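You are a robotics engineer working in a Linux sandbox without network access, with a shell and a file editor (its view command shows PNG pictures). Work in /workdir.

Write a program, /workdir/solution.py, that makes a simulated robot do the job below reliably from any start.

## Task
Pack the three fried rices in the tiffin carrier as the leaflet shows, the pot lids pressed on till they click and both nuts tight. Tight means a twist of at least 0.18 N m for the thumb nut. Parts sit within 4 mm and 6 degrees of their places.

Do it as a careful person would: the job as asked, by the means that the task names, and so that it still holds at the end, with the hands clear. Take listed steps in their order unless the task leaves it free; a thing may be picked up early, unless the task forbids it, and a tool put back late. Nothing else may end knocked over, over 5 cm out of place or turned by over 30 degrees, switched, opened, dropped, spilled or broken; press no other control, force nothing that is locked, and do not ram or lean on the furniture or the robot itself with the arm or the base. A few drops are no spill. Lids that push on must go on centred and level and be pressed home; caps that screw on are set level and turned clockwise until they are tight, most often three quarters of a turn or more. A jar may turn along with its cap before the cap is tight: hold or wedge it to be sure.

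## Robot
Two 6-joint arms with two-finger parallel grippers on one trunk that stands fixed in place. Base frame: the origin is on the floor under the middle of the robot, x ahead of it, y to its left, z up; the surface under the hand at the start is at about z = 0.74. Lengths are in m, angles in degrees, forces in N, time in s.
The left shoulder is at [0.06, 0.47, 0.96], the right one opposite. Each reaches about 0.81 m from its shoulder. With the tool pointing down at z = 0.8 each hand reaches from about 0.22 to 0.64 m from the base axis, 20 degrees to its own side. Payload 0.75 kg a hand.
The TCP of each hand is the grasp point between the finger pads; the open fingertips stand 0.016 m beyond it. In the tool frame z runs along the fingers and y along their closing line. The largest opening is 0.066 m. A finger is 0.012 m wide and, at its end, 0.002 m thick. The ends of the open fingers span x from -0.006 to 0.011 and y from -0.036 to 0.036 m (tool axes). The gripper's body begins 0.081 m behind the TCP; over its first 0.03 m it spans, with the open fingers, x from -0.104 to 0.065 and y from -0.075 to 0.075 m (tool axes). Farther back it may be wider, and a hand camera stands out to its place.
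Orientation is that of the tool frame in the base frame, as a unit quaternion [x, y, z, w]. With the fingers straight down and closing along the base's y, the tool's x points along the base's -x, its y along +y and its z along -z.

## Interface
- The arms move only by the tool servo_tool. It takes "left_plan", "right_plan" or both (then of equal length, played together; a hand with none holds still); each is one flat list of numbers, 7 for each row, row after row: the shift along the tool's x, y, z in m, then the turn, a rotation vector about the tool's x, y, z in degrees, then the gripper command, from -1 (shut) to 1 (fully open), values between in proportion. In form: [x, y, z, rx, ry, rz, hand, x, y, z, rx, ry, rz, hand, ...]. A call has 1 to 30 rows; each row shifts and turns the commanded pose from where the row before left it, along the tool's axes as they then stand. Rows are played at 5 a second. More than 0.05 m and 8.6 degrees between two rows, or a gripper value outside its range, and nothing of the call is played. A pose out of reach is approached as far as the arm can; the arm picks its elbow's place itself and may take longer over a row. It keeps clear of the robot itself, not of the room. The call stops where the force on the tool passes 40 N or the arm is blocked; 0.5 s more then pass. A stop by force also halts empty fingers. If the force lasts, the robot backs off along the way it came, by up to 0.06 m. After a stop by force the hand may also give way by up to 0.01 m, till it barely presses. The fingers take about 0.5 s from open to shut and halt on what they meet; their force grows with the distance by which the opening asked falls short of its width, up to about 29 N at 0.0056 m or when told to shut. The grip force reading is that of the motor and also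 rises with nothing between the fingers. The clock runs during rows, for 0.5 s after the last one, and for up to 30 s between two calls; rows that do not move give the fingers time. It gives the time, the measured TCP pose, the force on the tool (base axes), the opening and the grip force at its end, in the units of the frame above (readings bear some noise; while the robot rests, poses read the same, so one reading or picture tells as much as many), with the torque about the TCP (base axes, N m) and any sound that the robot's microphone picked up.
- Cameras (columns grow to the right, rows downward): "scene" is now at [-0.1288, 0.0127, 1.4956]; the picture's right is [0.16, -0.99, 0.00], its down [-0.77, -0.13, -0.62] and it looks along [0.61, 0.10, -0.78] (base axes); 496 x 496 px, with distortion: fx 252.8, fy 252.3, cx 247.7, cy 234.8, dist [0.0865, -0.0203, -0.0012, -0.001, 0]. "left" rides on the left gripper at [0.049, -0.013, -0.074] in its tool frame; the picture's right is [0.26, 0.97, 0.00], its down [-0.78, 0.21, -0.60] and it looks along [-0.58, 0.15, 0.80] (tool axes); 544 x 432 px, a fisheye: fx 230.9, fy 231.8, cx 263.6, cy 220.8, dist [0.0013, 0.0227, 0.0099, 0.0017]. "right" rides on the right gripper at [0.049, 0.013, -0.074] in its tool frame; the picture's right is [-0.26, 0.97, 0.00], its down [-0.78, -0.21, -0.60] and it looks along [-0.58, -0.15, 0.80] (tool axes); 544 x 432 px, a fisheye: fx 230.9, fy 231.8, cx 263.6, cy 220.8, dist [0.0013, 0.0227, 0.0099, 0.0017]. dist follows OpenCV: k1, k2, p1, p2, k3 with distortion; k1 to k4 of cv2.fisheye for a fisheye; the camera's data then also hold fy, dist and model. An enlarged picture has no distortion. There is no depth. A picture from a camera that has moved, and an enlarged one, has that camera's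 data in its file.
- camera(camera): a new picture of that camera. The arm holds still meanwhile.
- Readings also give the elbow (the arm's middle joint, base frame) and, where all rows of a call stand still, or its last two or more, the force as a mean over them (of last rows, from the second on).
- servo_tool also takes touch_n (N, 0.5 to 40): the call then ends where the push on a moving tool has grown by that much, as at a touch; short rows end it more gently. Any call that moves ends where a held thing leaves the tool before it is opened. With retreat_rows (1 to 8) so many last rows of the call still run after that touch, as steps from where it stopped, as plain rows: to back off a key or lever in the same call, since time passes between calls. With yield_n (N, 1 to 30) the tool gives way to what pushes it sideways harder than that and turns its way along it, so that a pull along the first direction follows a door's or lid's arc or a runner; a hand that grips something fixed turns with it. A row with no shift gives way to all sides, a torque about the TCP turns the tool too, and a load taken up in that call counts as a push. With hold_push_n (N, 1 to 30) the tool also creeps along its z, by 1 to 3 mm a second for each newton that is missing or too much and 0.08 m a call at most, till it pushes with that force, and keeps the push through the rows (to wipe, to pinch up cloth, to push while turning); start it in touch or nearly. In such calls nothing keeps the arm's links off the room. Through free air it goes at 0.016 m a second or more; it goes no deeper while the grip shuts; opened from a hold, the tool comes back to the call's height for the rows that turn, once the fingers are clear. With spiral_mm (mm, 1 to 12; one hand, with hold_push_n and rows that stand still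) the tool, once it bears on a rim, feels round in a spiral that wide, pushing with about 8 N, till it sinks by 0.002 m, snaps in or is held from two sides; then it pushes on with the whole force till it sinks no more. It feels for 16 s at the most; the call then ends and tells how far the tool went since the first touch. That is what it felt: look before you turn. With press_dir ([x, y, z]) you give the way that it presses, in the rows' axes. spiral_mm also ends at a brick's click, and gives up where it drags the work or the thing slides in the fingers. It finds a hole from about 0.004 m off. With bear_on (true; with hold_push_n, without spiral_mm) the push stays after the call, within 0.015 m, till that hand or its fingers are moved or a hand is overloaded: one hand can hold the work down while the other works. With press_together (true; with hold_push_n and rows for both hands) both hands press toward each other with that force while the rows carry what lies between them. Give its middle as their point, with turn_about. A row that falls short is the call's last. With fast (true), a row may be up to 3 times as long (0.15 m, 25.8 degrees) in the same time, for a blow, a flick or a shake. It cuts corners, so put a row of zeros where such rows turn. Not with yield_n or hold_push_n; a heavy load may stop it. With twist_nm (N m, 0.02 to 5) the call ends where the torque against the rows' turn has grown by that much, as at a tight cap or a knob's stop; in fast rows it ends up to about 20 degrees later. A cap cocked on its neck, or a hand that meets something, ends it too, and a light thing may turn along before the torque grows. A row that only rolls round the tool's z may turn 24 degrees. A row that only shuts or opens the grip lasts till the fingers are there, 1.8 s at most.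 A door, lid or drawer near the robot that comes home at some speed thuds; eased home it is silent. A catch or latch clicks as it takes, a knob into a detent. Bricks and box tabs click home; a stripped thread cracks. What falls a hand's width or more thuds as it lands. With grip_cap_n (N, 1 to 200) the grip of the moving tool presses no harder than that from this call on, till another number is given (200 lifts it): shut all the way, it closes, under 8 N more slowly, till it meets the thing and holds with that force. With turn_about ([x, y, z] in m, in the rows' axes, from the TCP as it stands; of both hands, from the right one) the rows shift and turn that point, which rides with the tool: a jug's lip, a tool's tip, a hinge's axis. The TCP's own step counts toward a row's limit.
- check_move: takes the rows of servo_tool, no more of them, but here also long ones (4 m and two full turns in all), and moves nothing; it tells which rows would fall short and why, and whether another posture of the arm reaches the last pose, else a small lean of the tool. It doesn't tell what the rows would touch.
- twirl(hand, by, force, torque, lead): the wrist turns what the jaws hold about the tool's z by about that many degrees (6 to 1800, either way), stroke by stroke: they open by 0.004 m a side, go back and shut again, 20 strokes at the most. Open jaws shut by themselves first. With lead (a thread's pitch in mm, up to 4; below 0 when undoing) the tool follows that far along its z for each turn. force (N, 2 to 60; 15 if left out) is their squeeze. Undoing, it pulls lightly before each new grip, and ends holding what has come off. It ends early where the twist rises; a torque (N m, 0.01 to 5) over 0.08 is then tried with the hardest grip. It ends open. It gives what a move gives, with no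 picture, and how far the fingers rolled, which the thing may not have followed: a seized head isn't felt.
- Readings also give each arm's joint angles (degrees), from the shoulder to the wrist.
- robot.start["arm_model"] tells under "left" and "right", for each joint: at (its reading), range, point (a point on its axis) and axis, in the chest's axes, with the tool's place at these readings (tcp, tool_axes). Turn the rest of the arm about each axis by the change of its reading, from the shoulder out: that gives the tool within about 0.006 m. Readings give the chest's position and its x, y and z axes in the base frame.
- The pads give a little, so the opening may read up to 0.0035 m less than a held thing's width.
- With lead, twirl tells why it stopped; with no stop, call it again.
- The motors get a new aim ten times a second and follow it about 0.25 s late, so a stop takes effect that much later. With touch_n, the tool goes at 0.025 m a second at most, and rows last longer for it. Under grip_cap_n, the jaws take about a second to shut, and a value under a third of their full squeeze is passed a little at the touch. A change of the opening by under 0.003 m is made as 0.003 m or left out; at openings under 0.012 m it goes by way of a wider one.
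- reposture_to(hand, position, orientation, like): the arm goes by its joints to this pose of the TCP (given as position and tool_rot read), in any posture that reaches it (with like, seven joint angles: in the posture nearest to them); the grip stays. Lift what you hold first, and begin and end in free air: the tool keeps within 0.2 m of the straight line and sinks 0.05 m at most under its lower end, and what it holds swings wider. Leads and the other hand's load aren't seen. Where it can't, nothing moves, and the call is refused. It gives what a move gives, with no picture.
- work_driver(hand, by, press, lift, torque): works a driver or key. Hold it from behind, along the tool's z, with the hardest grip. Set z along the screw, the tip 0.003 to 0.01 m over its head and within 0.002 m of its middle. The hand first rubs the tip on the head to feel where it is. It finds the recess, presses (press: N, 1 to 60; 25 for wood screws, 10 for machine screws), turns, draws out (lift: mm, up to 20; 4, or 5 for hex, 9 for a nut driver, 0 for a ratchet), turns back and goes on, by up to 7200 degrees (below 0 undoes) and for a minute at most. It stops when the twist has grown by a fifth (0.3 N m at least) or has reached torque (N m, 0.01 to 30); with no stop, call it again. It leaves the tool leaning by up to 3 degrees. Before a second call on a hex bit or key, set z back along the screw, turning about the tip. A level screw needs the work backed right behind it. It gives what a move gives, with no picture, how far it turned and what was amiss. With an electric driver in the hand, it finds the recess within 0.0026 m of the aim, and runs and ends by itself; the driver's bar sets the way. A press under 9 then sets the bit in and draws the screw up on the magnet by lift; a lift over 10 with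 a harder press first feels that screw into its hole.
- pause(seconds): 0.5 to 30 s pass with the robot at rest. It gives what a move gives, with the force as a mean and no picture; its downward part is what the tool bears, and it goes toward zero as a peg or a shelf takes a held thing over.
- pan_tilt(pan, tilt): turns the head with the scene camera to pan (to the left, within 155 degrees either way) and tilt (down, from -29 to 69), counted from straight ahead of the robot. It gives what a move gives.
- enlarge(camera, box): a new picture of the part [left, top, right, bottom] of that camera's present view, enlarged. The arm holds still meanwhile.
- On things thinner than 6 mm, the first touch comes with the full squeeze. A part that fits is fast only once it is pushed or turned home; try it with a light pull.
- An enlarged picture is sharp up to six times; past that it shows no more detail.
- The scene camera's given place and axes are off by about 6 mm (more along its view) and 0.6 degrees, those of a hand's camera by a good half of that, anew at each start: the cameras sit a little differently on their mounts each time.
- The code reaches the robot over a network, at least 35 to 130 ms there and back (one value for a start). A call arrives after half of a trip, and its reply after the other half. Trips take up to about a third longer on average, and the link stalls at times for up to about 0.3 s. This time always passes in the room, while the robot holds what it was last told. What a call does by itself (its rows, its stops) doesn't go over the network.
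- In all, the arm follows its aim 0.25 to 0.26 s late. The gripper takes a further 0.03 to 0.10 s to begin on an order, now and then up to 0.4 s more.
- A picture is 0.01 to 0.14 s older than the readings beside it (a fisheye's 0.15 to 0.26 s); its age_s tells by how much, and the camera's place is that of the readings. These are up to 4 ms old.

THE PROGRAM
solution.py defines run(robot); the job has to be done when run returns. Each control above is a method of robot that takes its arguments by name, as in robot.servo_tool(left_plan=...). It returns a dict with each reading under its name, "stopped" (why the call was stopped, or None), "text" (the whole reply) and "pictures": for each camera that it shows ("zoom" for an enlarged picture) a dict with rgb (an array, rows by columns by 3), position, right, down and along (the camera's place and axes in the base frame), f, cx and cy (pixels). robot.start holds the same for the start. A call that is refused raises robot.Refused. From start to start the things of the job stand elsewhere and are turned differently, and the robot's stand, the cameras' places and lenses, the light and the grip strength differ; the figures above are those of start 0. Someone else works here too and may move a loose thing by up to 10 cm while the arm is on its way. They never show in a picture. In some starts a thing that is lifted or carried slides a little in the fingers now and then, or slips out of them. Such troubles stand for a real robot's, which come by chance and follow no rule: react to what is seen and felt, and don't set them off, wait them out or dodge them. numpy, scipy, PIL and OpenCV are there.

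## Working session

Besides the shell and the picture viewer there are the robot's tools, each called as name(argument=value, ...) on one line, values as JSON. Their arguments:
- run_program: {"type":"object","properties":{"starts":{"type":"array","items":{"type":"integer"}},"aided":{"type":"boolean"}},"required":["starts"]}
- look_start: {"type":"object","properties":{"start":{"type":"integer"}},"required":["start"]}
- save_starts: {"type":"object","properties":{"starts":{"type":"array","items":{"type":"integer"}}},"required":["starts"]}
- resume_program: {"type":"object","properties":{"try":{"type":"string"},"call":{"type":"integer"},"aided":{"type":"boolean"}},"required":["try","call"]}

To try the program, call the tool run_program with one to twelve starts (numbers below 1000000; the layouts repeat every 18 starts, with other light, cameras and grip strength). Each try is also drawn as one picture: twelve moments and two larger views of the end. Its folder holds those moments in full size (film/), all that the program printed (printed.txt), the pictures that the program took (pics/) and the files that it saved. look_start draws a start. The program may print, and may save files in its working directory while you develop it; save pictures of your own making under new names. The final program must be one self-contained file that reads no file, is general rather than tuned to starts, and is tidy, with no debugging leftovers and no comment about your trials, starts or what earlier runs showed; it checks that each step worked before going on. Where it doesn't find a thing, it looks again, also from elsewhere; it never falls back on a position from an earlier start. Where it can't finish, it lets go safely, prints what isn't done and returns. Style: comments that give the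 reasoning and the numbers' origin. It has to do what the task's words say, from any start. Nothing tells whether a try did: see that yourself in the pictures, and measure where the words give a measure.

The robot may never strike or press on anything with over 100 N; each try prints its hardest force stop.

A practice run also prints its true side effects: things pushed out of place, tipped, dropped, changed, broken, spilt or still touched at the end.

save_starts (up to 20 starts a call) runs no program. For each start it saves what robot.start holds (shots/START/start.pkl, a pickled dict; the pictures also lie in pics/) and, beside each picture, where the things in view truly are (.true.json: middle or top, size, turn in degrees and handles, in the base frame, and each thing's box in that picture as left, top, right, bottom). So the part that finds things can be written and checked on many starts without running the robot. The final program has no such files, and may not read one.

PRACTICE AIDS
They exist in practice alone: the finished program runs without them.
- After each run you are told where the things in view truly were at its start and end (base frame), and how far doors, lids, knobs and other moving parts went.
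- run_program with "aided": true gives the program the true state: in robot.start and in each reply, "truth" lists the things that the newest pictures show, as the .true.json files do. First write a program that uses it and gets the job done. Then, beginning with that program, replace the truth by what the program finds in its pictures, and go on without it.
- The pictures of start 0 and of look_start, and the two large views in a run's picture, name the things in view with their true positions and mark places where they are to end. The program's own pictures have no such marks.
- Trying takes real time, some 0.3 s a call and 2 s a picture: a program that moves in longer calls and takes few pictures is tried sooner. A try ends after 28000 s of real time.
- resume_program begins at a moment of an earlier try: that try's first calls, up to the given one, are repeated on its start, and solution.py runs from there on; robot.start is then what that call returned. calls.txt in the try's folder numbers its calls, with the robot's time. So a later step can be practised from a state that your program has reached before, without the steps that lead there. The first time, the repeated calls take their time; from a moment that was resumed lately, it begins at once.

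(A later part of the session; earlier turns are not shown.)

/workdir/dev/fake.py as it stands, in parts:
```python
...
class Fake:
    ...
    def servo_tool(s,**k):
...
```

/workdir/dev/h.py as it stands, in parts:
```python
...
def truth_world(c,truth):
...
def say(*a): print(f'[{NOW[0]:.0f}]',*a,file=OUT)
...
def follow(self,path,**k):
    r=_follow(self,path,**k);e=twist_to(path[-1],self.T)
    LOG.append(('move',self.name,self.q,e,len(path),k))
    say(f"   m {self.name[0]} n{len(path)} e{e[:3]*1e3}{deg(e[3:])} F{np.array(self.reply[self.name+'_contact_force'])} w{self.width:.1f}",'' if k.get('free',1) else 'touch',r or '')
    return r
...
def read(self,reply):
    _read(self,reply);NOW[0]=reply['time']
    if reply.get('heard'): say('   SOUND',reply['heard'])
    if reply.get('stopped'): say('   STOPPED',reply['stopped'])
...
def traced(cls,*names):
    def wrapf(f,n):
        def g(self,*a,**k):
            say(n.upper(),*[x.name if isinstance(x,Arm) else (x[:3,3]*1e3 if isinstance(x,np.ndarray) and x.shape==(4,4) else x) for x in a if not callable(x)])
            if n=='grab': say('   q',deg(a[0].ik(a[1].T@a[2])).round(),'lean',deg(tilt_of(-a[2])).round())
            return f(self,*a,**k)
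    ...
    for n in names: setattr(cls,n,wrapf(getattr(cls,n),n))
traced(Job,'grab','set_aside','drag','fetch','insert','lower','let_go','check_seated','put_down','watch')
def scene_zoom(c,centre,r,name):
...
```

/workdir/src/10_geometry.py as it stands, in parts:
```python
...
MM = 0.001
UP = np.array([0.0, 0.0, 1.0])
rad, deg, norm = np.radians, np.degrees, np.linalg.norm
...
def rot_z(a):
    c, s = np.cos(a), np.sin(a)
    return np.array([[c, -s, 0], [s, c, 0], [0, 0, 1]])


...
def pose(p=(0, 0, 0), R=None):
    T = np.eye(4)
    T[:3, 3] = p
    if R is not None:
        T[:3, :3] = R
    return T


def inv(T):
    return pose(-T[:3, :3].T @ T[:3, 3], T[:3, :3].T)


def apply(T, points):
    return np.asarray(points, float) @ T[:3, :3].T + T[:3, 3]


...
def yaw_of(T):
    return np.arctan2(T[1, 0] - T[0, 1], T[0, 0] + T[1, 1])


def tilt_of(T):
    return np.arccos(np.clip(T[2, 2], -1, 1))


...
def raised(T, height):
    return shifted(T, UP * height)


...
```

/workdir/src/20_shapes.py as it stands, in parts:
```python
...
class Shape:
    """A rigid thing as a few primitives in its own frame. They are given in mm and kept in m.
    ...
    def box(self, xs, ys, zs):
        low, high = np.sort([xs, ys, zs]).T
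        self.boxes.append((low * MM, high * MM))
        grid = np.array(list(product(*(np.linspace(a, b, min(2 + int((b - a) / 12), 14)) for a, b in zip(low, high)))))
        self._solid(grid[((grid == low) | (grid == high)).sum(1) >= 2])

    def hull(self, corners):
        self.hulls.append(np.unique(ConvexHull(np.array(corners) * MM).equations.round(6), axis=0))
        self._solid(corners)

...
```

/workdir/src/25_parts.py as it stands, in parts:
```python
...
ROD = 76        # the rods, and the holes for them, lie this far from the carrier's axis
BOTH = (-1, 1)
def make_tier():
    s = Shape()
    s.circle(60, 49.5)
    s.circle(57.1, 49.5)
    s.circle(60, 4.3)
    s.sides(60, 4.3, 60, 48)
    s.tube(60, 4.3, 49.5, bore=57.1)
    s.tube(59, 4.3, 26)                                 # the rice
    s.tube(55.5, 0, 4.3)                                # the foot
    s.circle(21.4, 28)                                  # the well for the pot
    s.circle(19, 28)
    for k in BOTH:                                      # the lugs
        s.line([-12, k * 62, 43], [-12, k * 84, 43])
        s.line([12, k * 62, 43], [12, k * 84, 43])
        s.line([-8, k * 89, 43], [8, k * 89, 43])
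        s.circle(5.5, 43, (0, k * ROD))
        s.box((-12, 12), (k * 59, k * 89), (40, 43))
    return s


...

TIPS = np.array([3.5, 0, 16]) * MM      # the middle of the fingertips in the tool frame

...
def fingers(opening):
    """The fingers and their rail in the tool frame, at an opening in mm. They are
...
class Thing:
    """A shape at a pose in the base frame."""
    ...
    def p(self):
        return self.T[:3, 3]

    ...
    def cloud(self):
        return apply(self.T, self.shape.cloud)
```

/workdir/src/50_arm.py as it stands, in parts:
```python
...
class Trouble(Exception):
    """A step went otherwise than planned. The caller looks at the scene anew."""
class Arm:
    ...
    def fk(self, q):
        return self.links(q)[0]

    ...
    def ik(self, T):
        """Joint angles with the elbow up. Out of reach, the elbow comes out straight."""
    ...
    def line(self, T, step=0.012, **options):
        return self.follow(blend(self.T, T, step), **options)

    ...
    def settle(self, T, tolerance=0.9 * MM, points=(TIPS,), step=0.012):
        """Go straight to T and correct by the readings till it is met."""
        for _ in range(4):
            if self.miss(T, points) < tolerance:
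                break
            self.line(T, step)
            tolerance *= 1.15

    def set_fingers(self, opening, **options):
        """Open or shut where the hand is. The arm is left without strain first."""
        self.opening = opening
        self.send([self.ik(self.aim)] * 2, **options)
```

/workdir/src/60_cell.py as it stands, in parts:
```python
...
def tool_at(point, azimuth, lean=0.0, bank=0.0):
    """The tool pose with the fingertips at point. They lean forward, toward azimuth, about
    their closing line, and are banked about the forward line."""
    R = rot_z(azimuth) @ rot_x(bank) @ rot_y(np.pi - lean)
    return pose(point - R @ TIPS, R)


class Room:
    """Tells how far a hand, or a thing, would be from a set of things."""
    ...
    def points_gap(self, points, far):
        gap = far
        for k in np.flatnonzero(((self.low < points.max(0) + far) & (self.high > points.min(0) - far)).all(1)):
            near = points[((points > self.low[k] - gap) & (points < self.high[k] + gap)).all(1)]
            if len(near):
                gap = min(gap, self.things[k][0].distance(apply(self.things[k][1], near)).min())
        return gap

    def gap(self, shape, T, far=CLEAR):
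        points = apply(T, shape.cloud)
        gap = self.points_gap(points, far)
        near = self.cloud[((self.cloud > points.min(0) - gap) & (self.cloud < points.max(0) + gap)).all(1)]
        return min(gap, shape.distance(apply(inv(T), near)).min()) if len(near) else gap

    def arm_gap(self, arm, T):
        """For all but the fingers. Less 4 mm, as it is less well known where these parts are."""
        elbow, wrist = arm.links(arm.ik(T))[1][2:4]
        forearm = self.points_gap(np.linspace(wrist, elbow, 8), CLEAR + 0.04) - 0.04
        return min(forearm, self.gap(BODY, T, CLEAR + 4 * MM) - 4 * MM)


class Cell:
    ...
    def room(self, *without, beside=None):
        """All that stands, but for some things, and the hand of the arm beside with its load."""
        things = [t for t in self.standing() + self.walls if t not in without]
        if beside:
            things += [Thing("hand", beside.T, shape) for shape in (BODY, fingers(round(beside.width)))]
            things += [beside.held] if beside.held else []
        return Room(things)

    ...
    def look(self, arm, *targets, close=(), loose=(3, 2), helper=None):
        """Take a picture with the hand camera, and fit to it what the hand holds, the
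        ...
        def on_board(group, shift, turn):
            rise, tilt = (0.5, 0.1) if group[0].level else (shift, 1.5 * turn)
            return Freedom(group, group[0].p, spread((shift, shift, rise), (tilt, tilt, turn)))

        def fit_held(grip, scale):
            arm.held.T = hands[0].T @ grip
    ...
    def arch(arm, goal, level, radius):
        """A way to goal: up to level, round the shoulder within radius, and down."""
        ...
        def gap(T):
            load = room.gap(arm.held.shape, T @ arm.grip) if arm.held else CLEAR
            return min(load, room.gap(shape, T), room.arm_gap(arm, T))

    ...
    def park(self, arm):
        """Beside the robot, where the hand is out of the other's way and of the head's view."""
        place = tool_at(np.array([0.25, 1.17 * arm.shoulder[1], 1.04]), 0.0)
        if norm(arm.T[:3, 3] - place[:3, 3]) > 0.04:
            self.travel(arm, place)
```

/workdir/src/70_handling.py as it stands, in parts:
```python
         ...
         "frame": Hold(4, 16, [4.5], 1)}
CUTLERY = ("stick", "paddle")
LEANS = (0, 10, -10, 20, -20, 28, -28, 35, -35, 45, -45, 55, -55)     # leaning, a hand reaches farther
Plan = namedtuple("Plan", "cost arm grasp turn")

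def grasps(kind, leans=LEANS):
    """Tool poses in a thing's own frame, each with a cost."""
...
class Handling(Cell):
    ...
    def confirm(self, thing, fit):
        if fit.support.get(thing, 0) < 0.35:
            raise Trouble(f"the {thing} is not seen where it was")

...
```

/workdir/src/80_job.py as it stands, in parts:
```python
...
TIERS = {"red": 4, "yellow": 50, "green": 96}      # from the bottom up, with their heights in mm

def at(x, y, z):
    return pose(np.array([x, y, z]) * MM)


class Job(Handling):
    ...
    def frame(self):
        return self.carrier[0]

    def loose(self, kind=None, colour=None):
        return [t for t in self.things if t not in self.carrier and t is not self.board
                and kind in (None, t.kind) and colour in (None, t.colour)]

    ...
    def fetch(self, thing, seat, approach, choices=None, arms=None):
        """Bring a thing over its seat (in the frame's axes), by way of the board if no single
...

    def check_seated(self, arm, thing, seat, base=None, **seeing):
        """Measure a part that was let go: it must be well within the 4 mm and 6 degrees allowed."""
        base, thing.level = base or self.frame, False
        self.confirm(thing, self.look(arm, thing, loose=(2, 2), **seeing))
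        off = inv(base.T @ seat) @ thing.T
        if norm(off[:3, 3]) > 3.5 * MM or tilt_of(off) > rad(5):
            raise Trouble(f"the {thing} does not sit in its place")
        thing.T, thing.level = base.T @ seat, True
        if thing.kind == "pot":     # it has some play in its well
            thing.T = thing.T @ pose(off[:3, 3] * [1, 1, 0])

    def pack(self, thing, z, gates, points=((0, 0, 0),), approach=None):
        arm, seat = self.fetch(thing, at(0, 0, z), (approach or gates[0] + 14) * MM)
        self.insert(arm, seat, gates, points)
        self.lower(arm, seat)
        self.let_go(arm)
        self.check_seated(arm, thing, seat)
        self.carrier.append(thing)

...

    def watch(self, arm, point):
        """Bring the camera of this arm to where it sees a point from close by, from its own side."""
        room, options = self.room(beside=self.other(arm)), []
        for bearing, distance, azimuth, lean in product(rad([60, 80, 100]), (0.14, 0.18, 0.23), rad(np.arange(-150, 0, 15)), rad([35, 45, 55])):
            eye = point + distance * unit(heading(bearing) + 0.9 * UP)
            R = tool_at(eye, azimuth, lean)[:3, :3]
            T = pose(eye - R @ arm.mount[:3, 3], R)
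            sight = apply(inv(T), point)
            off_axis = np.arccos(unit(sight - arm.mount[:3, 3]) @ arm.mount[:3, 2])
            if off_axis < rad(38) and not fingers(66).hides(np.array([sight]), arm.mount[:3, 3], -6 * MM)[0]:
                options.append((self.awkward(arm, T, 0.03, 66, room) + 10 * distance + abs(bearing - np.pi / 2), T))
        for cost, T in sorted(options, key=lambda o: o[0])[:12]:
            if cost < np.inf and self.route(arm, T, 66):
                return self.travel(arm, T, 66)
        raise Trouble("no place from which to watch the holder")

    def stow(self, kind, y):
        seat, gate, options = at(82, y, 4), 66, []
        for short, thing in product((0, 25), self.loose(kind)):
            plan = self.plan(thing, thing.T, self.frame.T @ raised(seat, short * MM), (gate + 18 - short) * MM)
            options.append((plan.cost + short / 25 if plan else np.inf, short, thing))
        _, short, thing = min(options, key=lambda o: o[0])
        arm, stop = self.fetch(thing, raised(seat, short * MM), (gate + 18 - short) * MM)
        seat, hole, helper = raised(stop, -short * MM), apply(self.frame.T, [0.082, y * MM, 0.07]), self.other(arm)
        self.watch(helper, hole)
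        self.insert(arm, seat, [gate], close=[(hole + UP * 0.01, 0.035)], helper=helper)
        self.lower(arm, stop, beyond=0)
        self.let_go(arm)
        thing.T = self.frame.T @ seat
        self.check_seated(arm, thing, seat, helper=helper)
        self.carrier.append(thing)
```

View /workdir/runs/009_start57/L012.jpg

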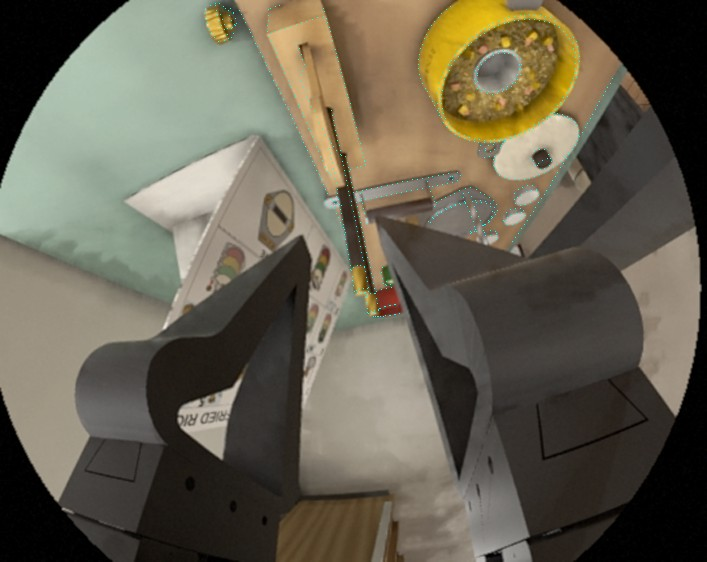

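View /workdir/runs/009_start111/L016.jpg

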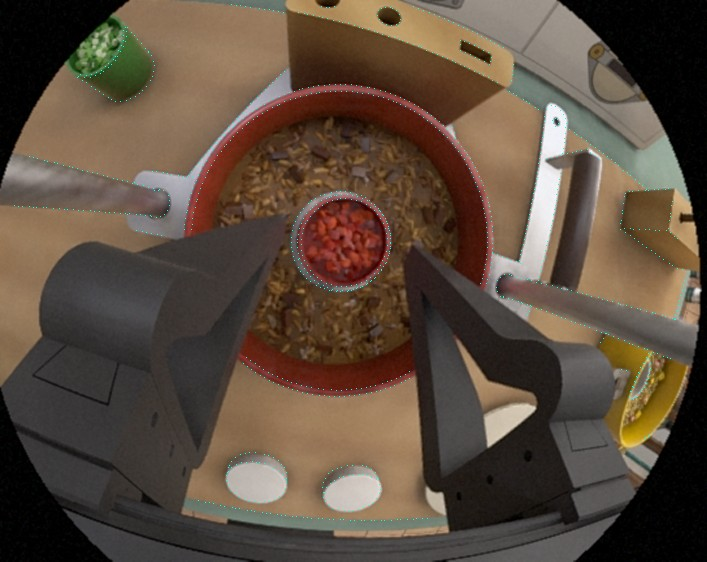

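```bash
cd /workdir; cat dev/env.py dev/util.py dev/fake.py dev/t5.py; ls runs/004_start3/pics | head -80 | tr '\n' ' '; python - <<'E'
from PIL import Image
im=Image.open('runs/009_start57/L012.jpg').crop((240,0,420,220)).resize((720,880),Image.LANCZOS);im.save('tmp/a.png')
E
```

```text
import glob as _g
for _f in sorted(_g.glob('/workdir/src/*.py')): exec(compile(open(_f).read(),_f,'exec'))
exec(open('/workdir/dev/util.py').read())
import glob,json,pickle,time,sys,os
from PIL import Image
def load_pic(path):
    p=json.load(open(path[:-4]+'.json'));p['rgb']=np.array(Image.open(path).convert('RGB'));return p
def draw(view,things,blockers=(),scale=2,gap=3,gain=1.0,crop=None,col=(0,255,255)):
    f=Fit([view],things,[],blockers);f.pick(gap)
    im=cv2.resize(np.clip(view.rgb*float(gain),0,255).astype(np.uint8),None,fx=scale,fy=scale,interpolation=cv2.INTER_CUBIC)
    for v,o,uv,n,J in f.linearise():
        for u in ((uv+.5)*scale).astype(int):
            if 0<=u[1]<im.shape[0] and 0<=u[0]<im.shape[1]: im[u[1]-(scale>2):u[1]+1,u[0]-(scale>2):u[0]+1]=col
    if crop is not None:
        c=(np.array(crop)*scale).astype(int);im=im[max(c[1],0):c[3],max(c[0],0):c[2]]
    return im
def sheet(ims,out,cols=2):
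    h=max(i.shape[0] for i in ims);w=max(i.shape[1] for i in ims);M=np.zeros((h*((len(ims)+cols-1)//cols),w*cols,3),np.uint8)
    for k,i in enumerate(ims): M[k//cols*h:k//cols*h+i.shape[0],k%cols*w:k%cols*w+i.shape[1]]=i
    Image.fromarray(M).save(out)
np.set_printoptions(precision=4,suppress=True,linewidth=170)
KIND={'tier':'tier','pot':'pot','pot lid':'cap','carrier lid':'lid','carrier handle':'handle','thumb nut':'nut','chopstick':'stick','paddle':'paddle'}
def world(truth,tilted=False):
    th=[]
    for t in truth:
        k=KIND.get(t['name']) or KIND.get(t['name'].split()[-1])
        if k and (t['tilt']<3 or tilted):
            yaw=t['yaw']+90
            th.append(Thing(k,pose([*t['centre'][:2],.749],rot_z(rad(yaw))),colour=t['name'].split()[0] if k in('tier','pot') else None))
    lid=[t for t in th if t.kind=='lid'][0].p
    B=np.array([lid[0]+.1,lid[1]+.165,.749])
    return th+[Thing('board',pose(B)),Thing('frame',pose(B+[.04,0,0]))]
"""offline stand-in for planning tests: no pictures, perfect arm"""
exec(open('/workdir/dev/env.py').read())
class Fake:
    class Refused(Exception):pass
    def __init__(s,st):
        s.start=pickle.load(open(f'/workdir/shots/{st}/start.pkl','rb'));s.r=dict(s.start);s.t=0
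        s.start['truth']=json.load(open(glob.glob(f'/workdir/shots/{st}/pics/*scene.true.json')[0]))['things']
        for f in glob.glob(f'/workdir/shots/{st}/pics/*.true.json'):
            s.start['truth']+=[t for t in json.load(open(f))['things'] if not any(t['centre']==u['centre'] for u in s.start['truth'])]
        if st%18==3: s.start['truth'].append(dict(name='thumb nut',centre=[.587,-.35,.75],tilt=50,yaw=0,foot_top_z=[.74,.76]))
        s.T={h:pose(s.r[h+'_position'],Rotation.from_quat(s.r[h+'_tool_rot']).as_matrix()) for h in('left','right')}
    def servo_tool(s,**k):
        for h in s.T:
            if h+'_plan' in k:
                rows=np.reshape(k[h+'_plan'],(-1,7));s.t+=.2*len(rows)+.5
                for r in rows:
                    assert norm(r[:3])<=.05 and norm(r[3:6])<=8.6,r
                    s.T[h]=s.T[h]@pose(r[:3],rot(rad(r[3:6])))
                s.r[h+'_position']=s.T[h][:3,3];s.r[h+'_tool_rot']=Rotation.from_matrix(s.T[h][:3,:3]).as_quat();s.r[h+'_width']=(r[6]+1)*.033
        s.r['time']=s.t;s.r['stopped']=None;s.r['text']='';return dict(s.r)
_h=open('/workdir/dev/h.py').read();exec(_h[_h.index('KIND='):_h.index('LOG=[]')]);exec(_h[_h.index('def scene_zoom'):_h.index('def scene_zoom')])
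exec(open('/workdir/dev/fake.py').read())
np.set_printoptions(precision=0,suppress=True,linewidth=170)
class F1:
    class support:
        get=staticmethod(lambda *a:1)
Cell.look=lambda s,*a,**k:F1
Cell.find_mount=staticmethod(lambda arm,v:setattr(arm,'mount',inv(arm.fk(arm.q))@v.T))
_sf=Arm.set_fingers
_grab=Handling.grab;V='-v' in sys.argv
def grab(s,arm,t,g):
    arm.want=HOLDS[t.kind].width;OUTP.append(f"{t.kind[:5]}{arm.name[0].upper()}{deg(tilt_of(-g)):.0f}");_grab(s,arm,t,g)
Handling.grab=grab
_read=Arm.read
def read(s,r):
    _read(s,r);s.snaps+=1
    if s.opening==0: s.width=getattr(s,'want',0)
Arm.read=read
Job.check_seated=lambda s,arm,t,seat,**k:setattr(t,'T',s.frame.T@seat)
_plan=Handling.plan
def plan(s,*a,**k):
    p=_plan(s,*a,**k);s.last=p;return p
Handling.plan=plan
_fetch=Job.fetch
def fetch(s,*a,**k):
    r=_fetch(s,*a,**k);OUTP[-1]+=f"({s.last.cost:.1f})";return r
Job.fetch=fetch
_drag=Job.drag
def drag(s,g): OUTP.append(f"S{g[:2,3]*1e3}");_drag(s,g)
Job.drag=drag
for st in [int(a) for a in sys.argv[1:] if a!='-v']:
    r=Fake(st);t0=time.time();c=Job(r);truth_world(c,r.start['truth']);OUTP=[]
    def nut(side):
        t=c.loose('nut')[0];arm,seat=c.fetch(t,at(0,side*ROD,175),.03,[(0,G) for _,G in grasps('nut',[0])],[c.arms[side<0]]);c.lower(arm,seat);c.let_go(arm);c.carrier.append(t)
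    steps=[(c.bring_frame_near,)]
    for k,col in enumerate(('red','yellow','green')): steps+=[(c.pack_tier,col,4+46*k),(c.pack_pot,col,4+46*k),(c.pack_cap,)]
    steps+=[(c.pack_lid,),(c.pack_handle,)]+[(nut,1),(nut,-1)][:len(c.loose('nut'))]+[(c.stow,'stick',30),(c.stow,'stick',8),(c.stow,'paddle',-26)]
    for a in c.arms:c.park(a)
    for f,*a in steps:
        try:f(*a)
        except (Trouble,IndexError) as e:
            OUTP.append(f"!!{f.__name__}:{e}!!")
            if V: import traceback;traceback.print_exc()
            for arm in c.arms:
                if arm.held: arm.held.T=pose([2,2,2]);c.carrier.append(arm.held);arm.held=None
                arm.line(raised(arm.T,.05))
    print(st,f'{time.time()-t0:.0f}s t{r.t:.0f}',*OUTP,flush=True)
000_left.json 000_left.png 000_right.json 000_right.png 000_scene.json 000_scene.png 005_scene.json 005_scene.png 006_zoom.json 006_zoom.png 007_zoom.json 007_zoom.png 008_zoom.json 008_zoom.png 009_zoom.json 009_zoom.png 010_zoom.json 010_zoom.png 012_left.json 012_left.png 013_zoom.json 013_zoom.png 016_left.json 016_left.png 017_zoom.json 017_zoom.png 019_left.json 019_left.png 020_zoom.json 020_zoom.png 022_left.json 022_left.png 023_zoom.json 023_zoom.png 026_left.json 026_left.png 027_zoom.json 027_zoom.png 031_right.json 031_right.png 032_zoom.json 032_zoom.png 034_right.json 034_right.png 035_zoom.json 035_zoom.png 037_right.json 037_right.png 038_zoom.json 038_zoom.png 041_right.json 041_right.png 042_zoom.json 042_zoom.png 044_right.json 044_right.png 045_zoom.json 045_zoom.png 
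```

View /workdir/tmp/a.png

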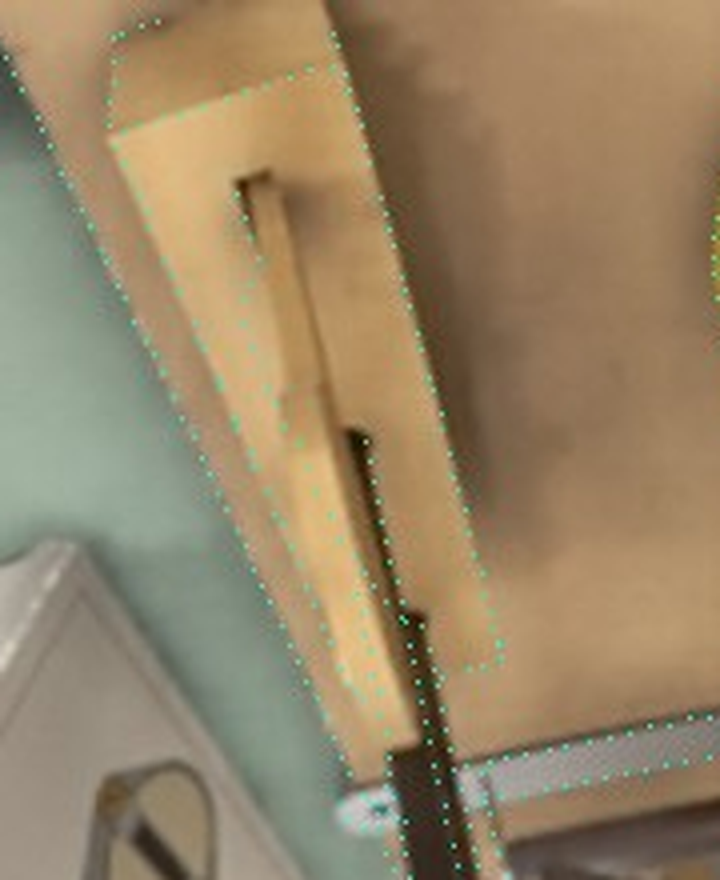

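```bash
cd /workdir; cat > tmp/q.py <<'E'
exec(open('/workdir/dev/fake.py').read())
np.set_printoptions(precision=1,suppress=True,linewidth=170)
h=Thing('handle',at(0,0,171));room=Room([h])
for z in (179,181,183,187):
  for op in (26,33):
    for base in (-90,90):
      print(z,op,base,np.array([room.points_gap(apply(tool_at(np.array([0,76,z])*MM,rad(base+a))@at(-2.5*0,0,0),fingers(op).cloud[fingers(op).cloud[:,2]<.0]),.02)*1e3 if 0 else Room([Thing('x',h.T,(lambda s:(s.box((-7,7),(40,42.4),(3.8,41)),s.box((-7.5,7.5),(-40,40),(29.5,44.5)),s)[-1])(Shape()))]).gap(fingers(op),tool_at(np.array([0,76,z])*MM,rad(base+a))@at(2.5,0,0))*1e3 for a in range(-90,91,15)]))
for st in range(0,18,3):
    r=Fake(st);T=r.start['truth'];lid=[t for t in T if t['name']=='carrier lid'][0]['centre'];B=np.array([lid[0]+.1,lid[1]+.165,.749])
    print(st,[(t['name'][:5],((np.array(t['centre'])-B)*1e3).round(1).tolist(),t['tilt'],t['yaw']) for t in T if 'stick' in t['name'] or 'paddle' in t['name']])
print([t for t in T if 'paddle' in t['name']])
E
python tmp/q.py
```

```text
179 26 -90 [ 4.1  5.6  6.1  8.1 12.4 16.2 19.  16.2 12.4  8.1  6.1  5.6  4.1]
179 26 90 [ 4.1  1.4  2.7  4.8 11.8 17.1 20.  17.1 11.8  4.8  2.7  1.4  4.1]
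179 33 -90 [ 0.9  2.4  2.9  7.  11.5 16.2 19.  16.2 11.5  7.   2.9  2.4  0.9]
179 33 90 [ 0.9 -0.4 -0.5  5.  11.9 17.8 20.  17.8 11.9  5.  -0.5 -0.4  0.9]
181 26 -90 [ 4.9  6.3  6.8  8.7 13.1 16.9 19.7 16.9 13.1  8.7  6.8  6.3  4.9]
181 26 90 [ 4.9  1.7  3.1  5.1 12.1 17.4 20.  17.4 12.1  5.1  3.1  1.7  4.9]
181 33 -90 [ 1.6  3.1  3.6  7.7 12.1 16.9 19.7 16.9 12.1  7.7  3.6  3.1  1.6]
181 33 90 [ 1.6  0.3  0.3  5.3 12.3 18.1 20.  18.1 12.3  5.3  0.3  0.3  1.6]
183 26 -90 [ 5.6  6.9  7.5  9.4 13.8 17.5 20.  17.5 13.8  9.4  7.5  6.9  5.6]
183 26 90 [ 5.6  2.5  3.5  5.5 12.4 17.7 20.  17.7 12.4  5.5  3.5  2.5  5.6]
183 33 -90 [ 2.3  3.8  4.3  8.4 12.8 17.5 20.  17.5 12.8  8.4  4.3  3.8  2.3]
183 33 90 [ 2.3  1.   1.1  5.6 12.6 18.4 20.  18.4 12.6  5.6  1.1  1.   2.3]
187 26 -90 [ 7.   8.3  8.9 10.7 15.1 18.9 20.  18.9 15.1 10.7  8.9  8.3  7. ]
187 26 90 [ 7.   4.1  4.1  6.1 13.1 18.4 20.  18.4 13.1  6.1  4.1  4.1  7. ]
187 33 -90 [ 3.7  5.2  5.7  9.7 14.1 18.9 20.  18.9 14.1  9.7  5.7  5.2  3.7]
187 33 90 [ 3.7  2.6  2.7  6.3 13.3 19.  20.  19.  13.3  6.3  2.7  2.6  3.7]
0 [('trave', [135.0, -255.0, 90.0], 0, -90.0), ('trave', [135.0, -305.0, 90.0], 0, -90.0), ('bambo', [133.0, -355.0, 75.0], 1, -90.0)]
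3 [('trave', [135.0, -255.0, 90.0], 0, -90.0), ('trave', [135.0, -305.0, 90.0], 0, -90.0), ('bambo', [133.0, -355.0, 75.0], 1, -90.0)]
6 [('trave', [135.0, -255.0, 90.0], 0, -90.0), ('trave', [135.0, -305.0, 90.0], 0, -90.0), ('bambo', [133.0, -355.0, 75.0], 1, -90.0)]
9 [('trave', [135.0, -255.0, 90.0], 0, -90.0), ('trave', [135.0, -305.0, 90.0], 0, -90.0), ('bambo', [133.0, -355.0, 75.0], 1, -90.0)]
12 [('trave', [135.0, -255.0, 90.0], 0, -90.0), ('trave', [135.0, -305.0, 90.0], 0, -90.0), ('bambo', [133.0, -355.0, 75.0], 1, -90.0)]
15 [('trave', [135.0, -255.0, 90.0], 0, -90.0), ('trave', [135.0, -305.0, 90.0], 0, -90.0), ('bambo', [133.0, -355.0, 75.0], 1, -90.0)]
[{'name': 'bamboo rice paddle', 'centre': [0.587, -0.225, 0.824], 'size': [0.034, 0.004, 0.151], 'yaw': -90.0, 'tilt': 1, 'foot_top_z': [0.749, 0.9]}]
```

```bash
cd /workdir; python - <<'E'
import re
def sub(f,a,b,n=1):
    s=open(f).read();assert s.count(a)>=1,(f,a);open(f,'w').write(s.replace(a,b) if n==0 else s.replace(a,b,n))
sub('src/25_parts.py','''    for k in BOTH:
        s.line([0, k * 6, 0], [0, k * 6, 105])
    s.line(*[[0, 17 * np.sin(a), 128 - 23 * np.cos(a)] for a in np.linspace(0.4, 2 * np.pi - 0.4, 24)])
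    s.box((-2, 2), (-6, 6), (0, 149))
    s.box((-2, 2), (-14, 14), (116, 140))
''','''    blade = np.array([[0, 17 * np.sin(a), 128 - 23 * np.cos(a)] for a in np.linspace(0.37, 2 * np.pi - 0.37, 20)])
    faces = [blade + [2 * k, 0, 0] for k in BOTH]
    for face, k in zip(faces, BOTH):
        s.line([2 * k, 6, 0], *face, [2 * k, -6, 0])
    s.box((-2, 2), (-6, 6), (0, 149))
    s.hull(np.vstack(faces))
''')
sub('src/50_arm.py','''    def set_fingers(self, opening, **options):''','''    def roll(self, angle, opening, step=22.5, **options):
        """Set the fingers, then turn the last joint alone, so that the hand stays where it is.
        A positive angle (degrees) is clockwise from above. Returns why it stopped early, or None."""
        n, hand, self.opening = int(np.ceil(abs(angle) / step)), [opening / 33 - 1], opening
        rows = ([0] * 6 + hand) * 2 + ([0] * 5 + [angle / n] + hand) * n
        self.read(self.robot.servo_tool(**{self.name + "_plan": rows}, **options))
        self.aim = self.fk(self.q) if self.reply["stopped"] else self.aim @ pose(R=rot_z(rad(angle)))
        return self.reply["stopped"]

    @property
    def twist(self):
        """The torque (N m) with which the work resists a clockwise turn."""
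        return self.reply[self.name + "_wrist_torque"][2]

    def set_fingers(self, opening, **options):''')
sub('src/60_cell.py','''            rise, tilt = (0.5, 0.1) if group[0].level else (shift, 1.5 * turn)
''','''            rise, tilt = (0.5, 0.1) if group[0].level else (shift, 1.5 * turn)
            if group[0].kind in CUTLERY:    # it stands in a hole, with little play
                shift, rise, tilt = 1, 0.5, 1
''')
sub('src/70_handling.py','''CUTLERY = ("stick", "paddle")
''','')
sub('src/25_parts.py','''TIPS = np''','''CUTLERY = ("stick", "paddle")

TIPS = np''')
s=open('src/80_job.py').read()
a=s.index('    def check_seated(');b=s.index('    def pack(self')
s=s[:a]+'''    def check_seated(self, arm, thing, seat, **seeing):
        """A part that was let go must show level at its seat, well within the 4 mm allowed."""
        thing.T, thing.level = self.frame.T @ seat, True
        self.confirm(thing, self.look(arm, thing, loose=(1.5, 2), **seeing))
        off = inv(self.frame.T @ seat) @ thing.T
        if norm(off[:3, 3]) > 3.5 * MM:
            raise Trouble(f"the {thing} does not sit in its place")
        play = thing.kind in ("pot", "cap")     # the pot has some in its well
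        thing.T = self.frame.T @ seat @ pose(off[:3, 3] * [play, play, 0])

'''+s[b:]
s=s.replace("            thing.T = self.frame.T @ seat\n        self.check","        self.check").replace("        thing.T = self.frame.T @ seat\n        self.check_seated(arm, thing, seat, helper","        self.check_seated(arm, thing, seat, helper")
a=s.index('    def watch(')
s=s[:a]+'''    # ---- the thumb nuts
    def pack_nut(self, side):
        arm = self.arms[side < 0]
        nut = min(self.loose("nut"), key=lambda t: norm(t.p[:2] - arm.shoulder[:2]))
        upright = [(cost, grasp @ pose([1.5 * MM, 0, 0])) for cost, grasp in grasps("nut", [0])]
        arm, seat = self.fetch(nut, at(0, side * ROD, NUT_SEAT), 32 * MM, upright, [arm])
        self.start_nut(arm, seat)
        self.carrier.append(nut)
        self.screw_down(arm, nut, seat)

    def start_nut(self, arm, seat):
        """Bear lightly on the rod's tip, 13 mm over the seat. Sliding round, the nut finds the
        thread and sinks by the 5.5 mm of its collar."""
        nut = arm.held

        def tool(height, turn=0):
            return self.frame.T @ seat @ pose(UP * height * MM, rot_z(rad(turn))) @ inv(arm.grip)

        def height():
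            self.look(arm, self.frame, close=[(nut.p, 0.035)], loose=(2, 1.5))
            return (nut.p[2] - (self.frame.T @ seat)[2, 3]) / MM

        for _ in range(4):
            for _ in range(2):
                height()
                arm.settle(tool(20, 50), 0.8 * MM, [arm.grip[:3, 3]])
            arm.line(tool(6, 50), 0.004, free=False)
            arm.follow([tool(np.interp(a, (-50, 50), (3, 6)), a) for a in np.linspace(50, -50, 14)], free=False)
            sunk = height() < 10
            arm.aim = arm.fk(arm.q)
            if sunk:
                arm.held = None
                arm.set_fingers(NUT_OPEN)
                return
            arm.line(raised(arm.T, 9 * MM), 0.005)
        raise Trouble("the nut does not go on its rod")

    def screw_down(self, arm, nut, seat):
        """Run the nut down in quarter turns, as the handle leaves no room for more, and tighten it."""
        side = np.sign(seat[1, 3])

        def height():
            """Where the nut is on its rod (mm over the seat), measured from a little above."""
            nut.T = self.frame.T @ raised(seat, nut.p[2] - (self.frame.T @ seat)[2, 3])
            self.look(arm, self.frame, close=[(nut.middle, 0.035)], loose=(2, 1.5))
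            self.carrier.remove(nut)
            nut.level = False
            fit = self.look(arm, nut, close=[(nut.middle, 0.035)], loose=(2, 0.3))
            self.carrier.append(nut)
            self.confirm(nut, fit)
            return (nut.p[2] - (self.frame.T @ seat)[2, 3]) / MM

        def take_place():
            """The wrist's axis over the rod, the fingertips 5 mm over the handle's bar."""
            T = tool_at(apply(self.frame.T @ seat, UP * 5 * MM), yaw_of(self.frame.T) - side * np.pi / 2 + rad(45))
            arm.settle(T @ pose([TIPS[0] - MM, 0, 0]), 1.0 * MM, [TIPS * UP])

        for batch in range(12):
            h = height()
            say('NUTH', h)
            take_place()
            for stroke in range(5):
                stopped = arm.roll(90, NUT_LIGHT, twist_nm=0.12)
                say('   stroke', stopped, arm.twist, arm.width, deg(arm.q[5]).round(1), (apply(inv(self.frame.T @ seat), arm.T[:3, 3]) * 1e3), nut_truth(arm.reply))
                if stopped:
                    break
                arm.roll(-90, NUT_OPEN)
            if stopped:
                break
        arm.set_fingers(NUT_OPEN)
        say('NUTH', height())
        take_place()
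        for k in range(25):
            stopped = arm.roll(2, 0, step=1)
            say('   tighten', stopped, arm.twist, arm.width, deg(arm.q[5]).round(1), deg(arm.ik(arm.aim)[5]).round(1))
            if arm.twist > 0.3:
                break
        arm.aim = arm.fk(arm.q)
        arm.set_fingers(NUT_OPEN)
        say('NUTH', height(), nut_truth(arm.reply))
        arm.line(raised(arm.T, 0.03))

    # ---- the cutlery
'''+s[a:]
s=s.replace('''

def at(x, y, z):''','''NUT_SEAT = 174.8                                   # on the handle's bar
NUT_OPEN, NUT_LIGHT = 34, 22.5                     # openings that clear a nut, and that hold it with about 15 N


def at(x, y, z):''',1)
open('src/80_job.py','w').write(s)
sub('dev/h.py',"for x in a if not callable(x)]","for x in a if not callable(x) and not isinstance(x,list)]")
sub('dev/h.py',"def scene_zoom","def nut_truth(r): return [(x['centre'][2],x['yaw'],x['tilt']) for x in r.get('truth',[]) if 'nut' in x['name'] and x['centre'][2]>.85]\ndef scene_zoom")
sub('dev/h.py',"'put_down','watch')","'put_down','watch','start_nut','screw_down')")
E
sed -n 1,8p src/80_job.py; python dev/t5.py 5 -v 2>&1 | tail -22 | cut -c1-400
```

```text
# ---------------------------------------------------------------- the job
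TIERS = {"red": 4, "yellow": 50, "green": 96}      # from the bottom up, with their heights in mm
NUT_SEAT = 174.8                                   # on the handle's bar
NUT_OPEN, NUT_LIGHT = 34, 22.5                     # openings that clear a nut, and that hold it with about 15 N


def at(x, y, z):
    return pose(np.array([x, y, z]) * MM)
  File "/workdir/src/80_job.py", line 128, in fetch
    self.take(plan.arm, thing, plan.grasp)
    ~~~~~~~~~^^^^^^^^^^^^^^^^^^^^^^^^^^^^^
  File "/workdir/src/70_handling.py", line 103, in take
    self.grab(arm, thing, grasp)
    ~~~~~~~~~^^^^^^^^^^^^^^^^^^^
  File "/workdir/dev/t5.py", line 11, in grab
    arm.want=HOLDS[t.kind].width;OUTP.append(f"{t.kind[:5]}{arm.name[0].upper()}{deg(tilt_of(-g)):.0f}");_grab(s,arm,t,g)
                                                                                                         ~~~~~^^^^^^^^^^^
  File "/workdir/src/70_handling.py", line 88, in grab
    self.travel(arm, raised(thing.T @ grasp, over), hold.opening)
    ~~~~~~~~~~~^^^^^^^^^^^^^^^^^^^^^^^^^^^^^^^^^^^^^^^^^^^^^^^^^^
  File "/workdir/src/60_cell.py", line 221, in travel
    self.park(self.other(arm))
    ~~~~~~~~~^^^^^^^^^^^^^^^^^
  File "/workdir/src/60_cell.py", line 233, in park
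    self.travel(arm, place)
    ~~~~~~~~~~~^^^^^^^^^^^^
  File "/workdir/src/60_cell.py", line 225, in travel
    raise Trouble(f"no clear way for the {arm.name} arm")
Trouble: no clear way for the left arm
5 85s t545 capL0 capR0 S[390.  20.] frameL10 tierL10(3.0) potL10(1.8) capL0(0.8) tierR10(0.3) potL28(1.8) capL0(0.6) tierL0(0.1) potL20(1.7) capR20(0.9) lidR20(0.5) handlR28(0.8) nutR35 nutL0(0.4) stickR45(1.5) stickR35(1.3) paddlR35 !!stow:no clear way for the left arm!!
```

```bash
cd /workdir; cat > tmp/q.py <<'E'
import sys
sys.argv=['x']
exec(open('/workdir/dev/t5.py').read())
r=Fake(5);c=Job(r);truth_world(c,r.start['truth']);OUTP=[]
for a in c.arms:c.park(a)
c.frame.T=at(390,20,749)
for t in c.loose():
    if t.kind not in CUTLERY: c.things.remove(t)
for z in TIERS.values(): c.things.append(Thing('tier',c.frame.T@at(0,0,z)));c.carrier.append(c.things[-1])
c.things.append(Thing('handle',c.frame.T@at(0,0,171)));c.carrier.append(c.things[-1])
c.stow('stick',30);print(deg(c.arms[0].q),c.arms[0].T[:3,3]*1e3);c.stow('stick',8)
L=c.arms[0];print(deg(L.q),L.T[:3,3]*1e3,deg(tilt_of(-L.T)))
place=tool_at(np.array([0.25, 1.17 * L.shoulder[1], 1.04]), 0.0)
room=c.room(beside=c.arms[1])
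for rise,rd in ((0,.6),(0,.5),(.06,.5)):
    path=c.arch(L,place,1.04+rise,rd)
    for T in path[::2]: print(T[:3,3]*1e3,deg(L.ik(T)),round(room.gap(fingers(66),T)*1e3),round(room.arm_gap(L,T)*1e3))
    break
E
python tmp/q.py
```

```text
[-33.  40.  71. -32.  46.  60.] [524.  77. 880.]
[-32.  38.  69. -31.  50.  58.] [529.  84. 907.] 34.999999999999986
[529.  84. 934.] [-32.  37.  67. -29.  53.  56.] 20 16
[529.  84. 987.] [-32.  35.  60. -26.  61.  51.] 20 8
[ 529.   84. 1040.] [-32.  35.  49. -24.  71.  46.] 20 17
[ 535.  155. 1040.] [-27.  26.  62. -22.  68.  45.] 20 20
[ 531.  223. 1040.] [-21.  19.  72. -19.  67.  44.] 20 20
[ 519.  287. 1040.] [-16.  13.  81. -16.  67.  42.] 20 20
[ 499.  345. 1040.] [-10.   7.  88. -14.  68.  39.] 20 20
[ 472.  398. 1040.] [ -5.   1.  94. -11.  69.  37.] 20 20
[ 439.  443. 1040.] [  0.  -4. 100.  -8.  72.  34.] 20 20
[ 402.  481. 1040.] [  5. -10. 106.  -6.  74.  31.] 20 20
[ 361.  511. 1040.] [ 10. -15. 110.  -4.  77.  29.] 20 20
[ 319.  533. 1040.] [ 15. -20. 115.  -2.  81.  26.] 20 20
[ 275.  546. 1040.] [ 20. -26. 119.  -1.  85.  24.] 20 20
[ 254.  550. 1056.] [ 22. -29. 118.  -0.  91.  22.] 20 20
```

```bash
cd /workdir; cat runs/004_start3/pics/006_zoom.json; echo; cat runs/004_start3/pics/005_scene.json; echo; cat runs/004_start3/pics/007_zoom.json; python - <<'E'
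from PIL import Image
import numpy as np
rows=[]
for d in ('004_start3','005_start11'):
    rows.append(np.hstack([np.array(Image.open(f'/workdir/runs/{d}/pics/00{k}_zoom.png').convert('RGB')) for k in (8,7,6)]))
print([r.shape for r in rows])
w=min(r.shape[1] for r in rows)
Image.fromarray(np.vstack([r[:,:w] for r in rows])).save('/workdir/tmp/a.png')
E
```

```text
{"position": [-0.1217, 0.0046, 1.5048], "right": [0.0539, -0.9985, 0.0], "down": [-0.707, -0.0382, -0.7061], "along": [0.7051, 0.0381, -0.7081], "f": 1098.0, "cx": 231.8, "cy": 378.5, "age_s": 0.026}
{"position": [-0.1217, 0.0046, 1.5048], "right": [0.0539, -0.9985, 0.0], "down": [-0.7071, -0.0382, -0.7061], "along": [0.7051, 0.0381, -0.7081], "f": 226.3, "cx": 247.7, "cy": 234.8, "fy": 225.9, "dist": [0.0865, -0.0203, -0.0012, -0.001, 0], "model": "radial", "age_s": 0.043}
{"position": [-0.1217, 0.0046, 1.5048], "right": [0.0539, -0.9985, 0.0], "down": [-0.707, -0.0382, -0.7061], "along": [0.7051, 0.0381, -0.7081], "f": 1677.4, "cx": 242.1, "cy": 109.7, "age_s": 0.03}[(496, 1488, 3), (496, 1488, 3)]
```

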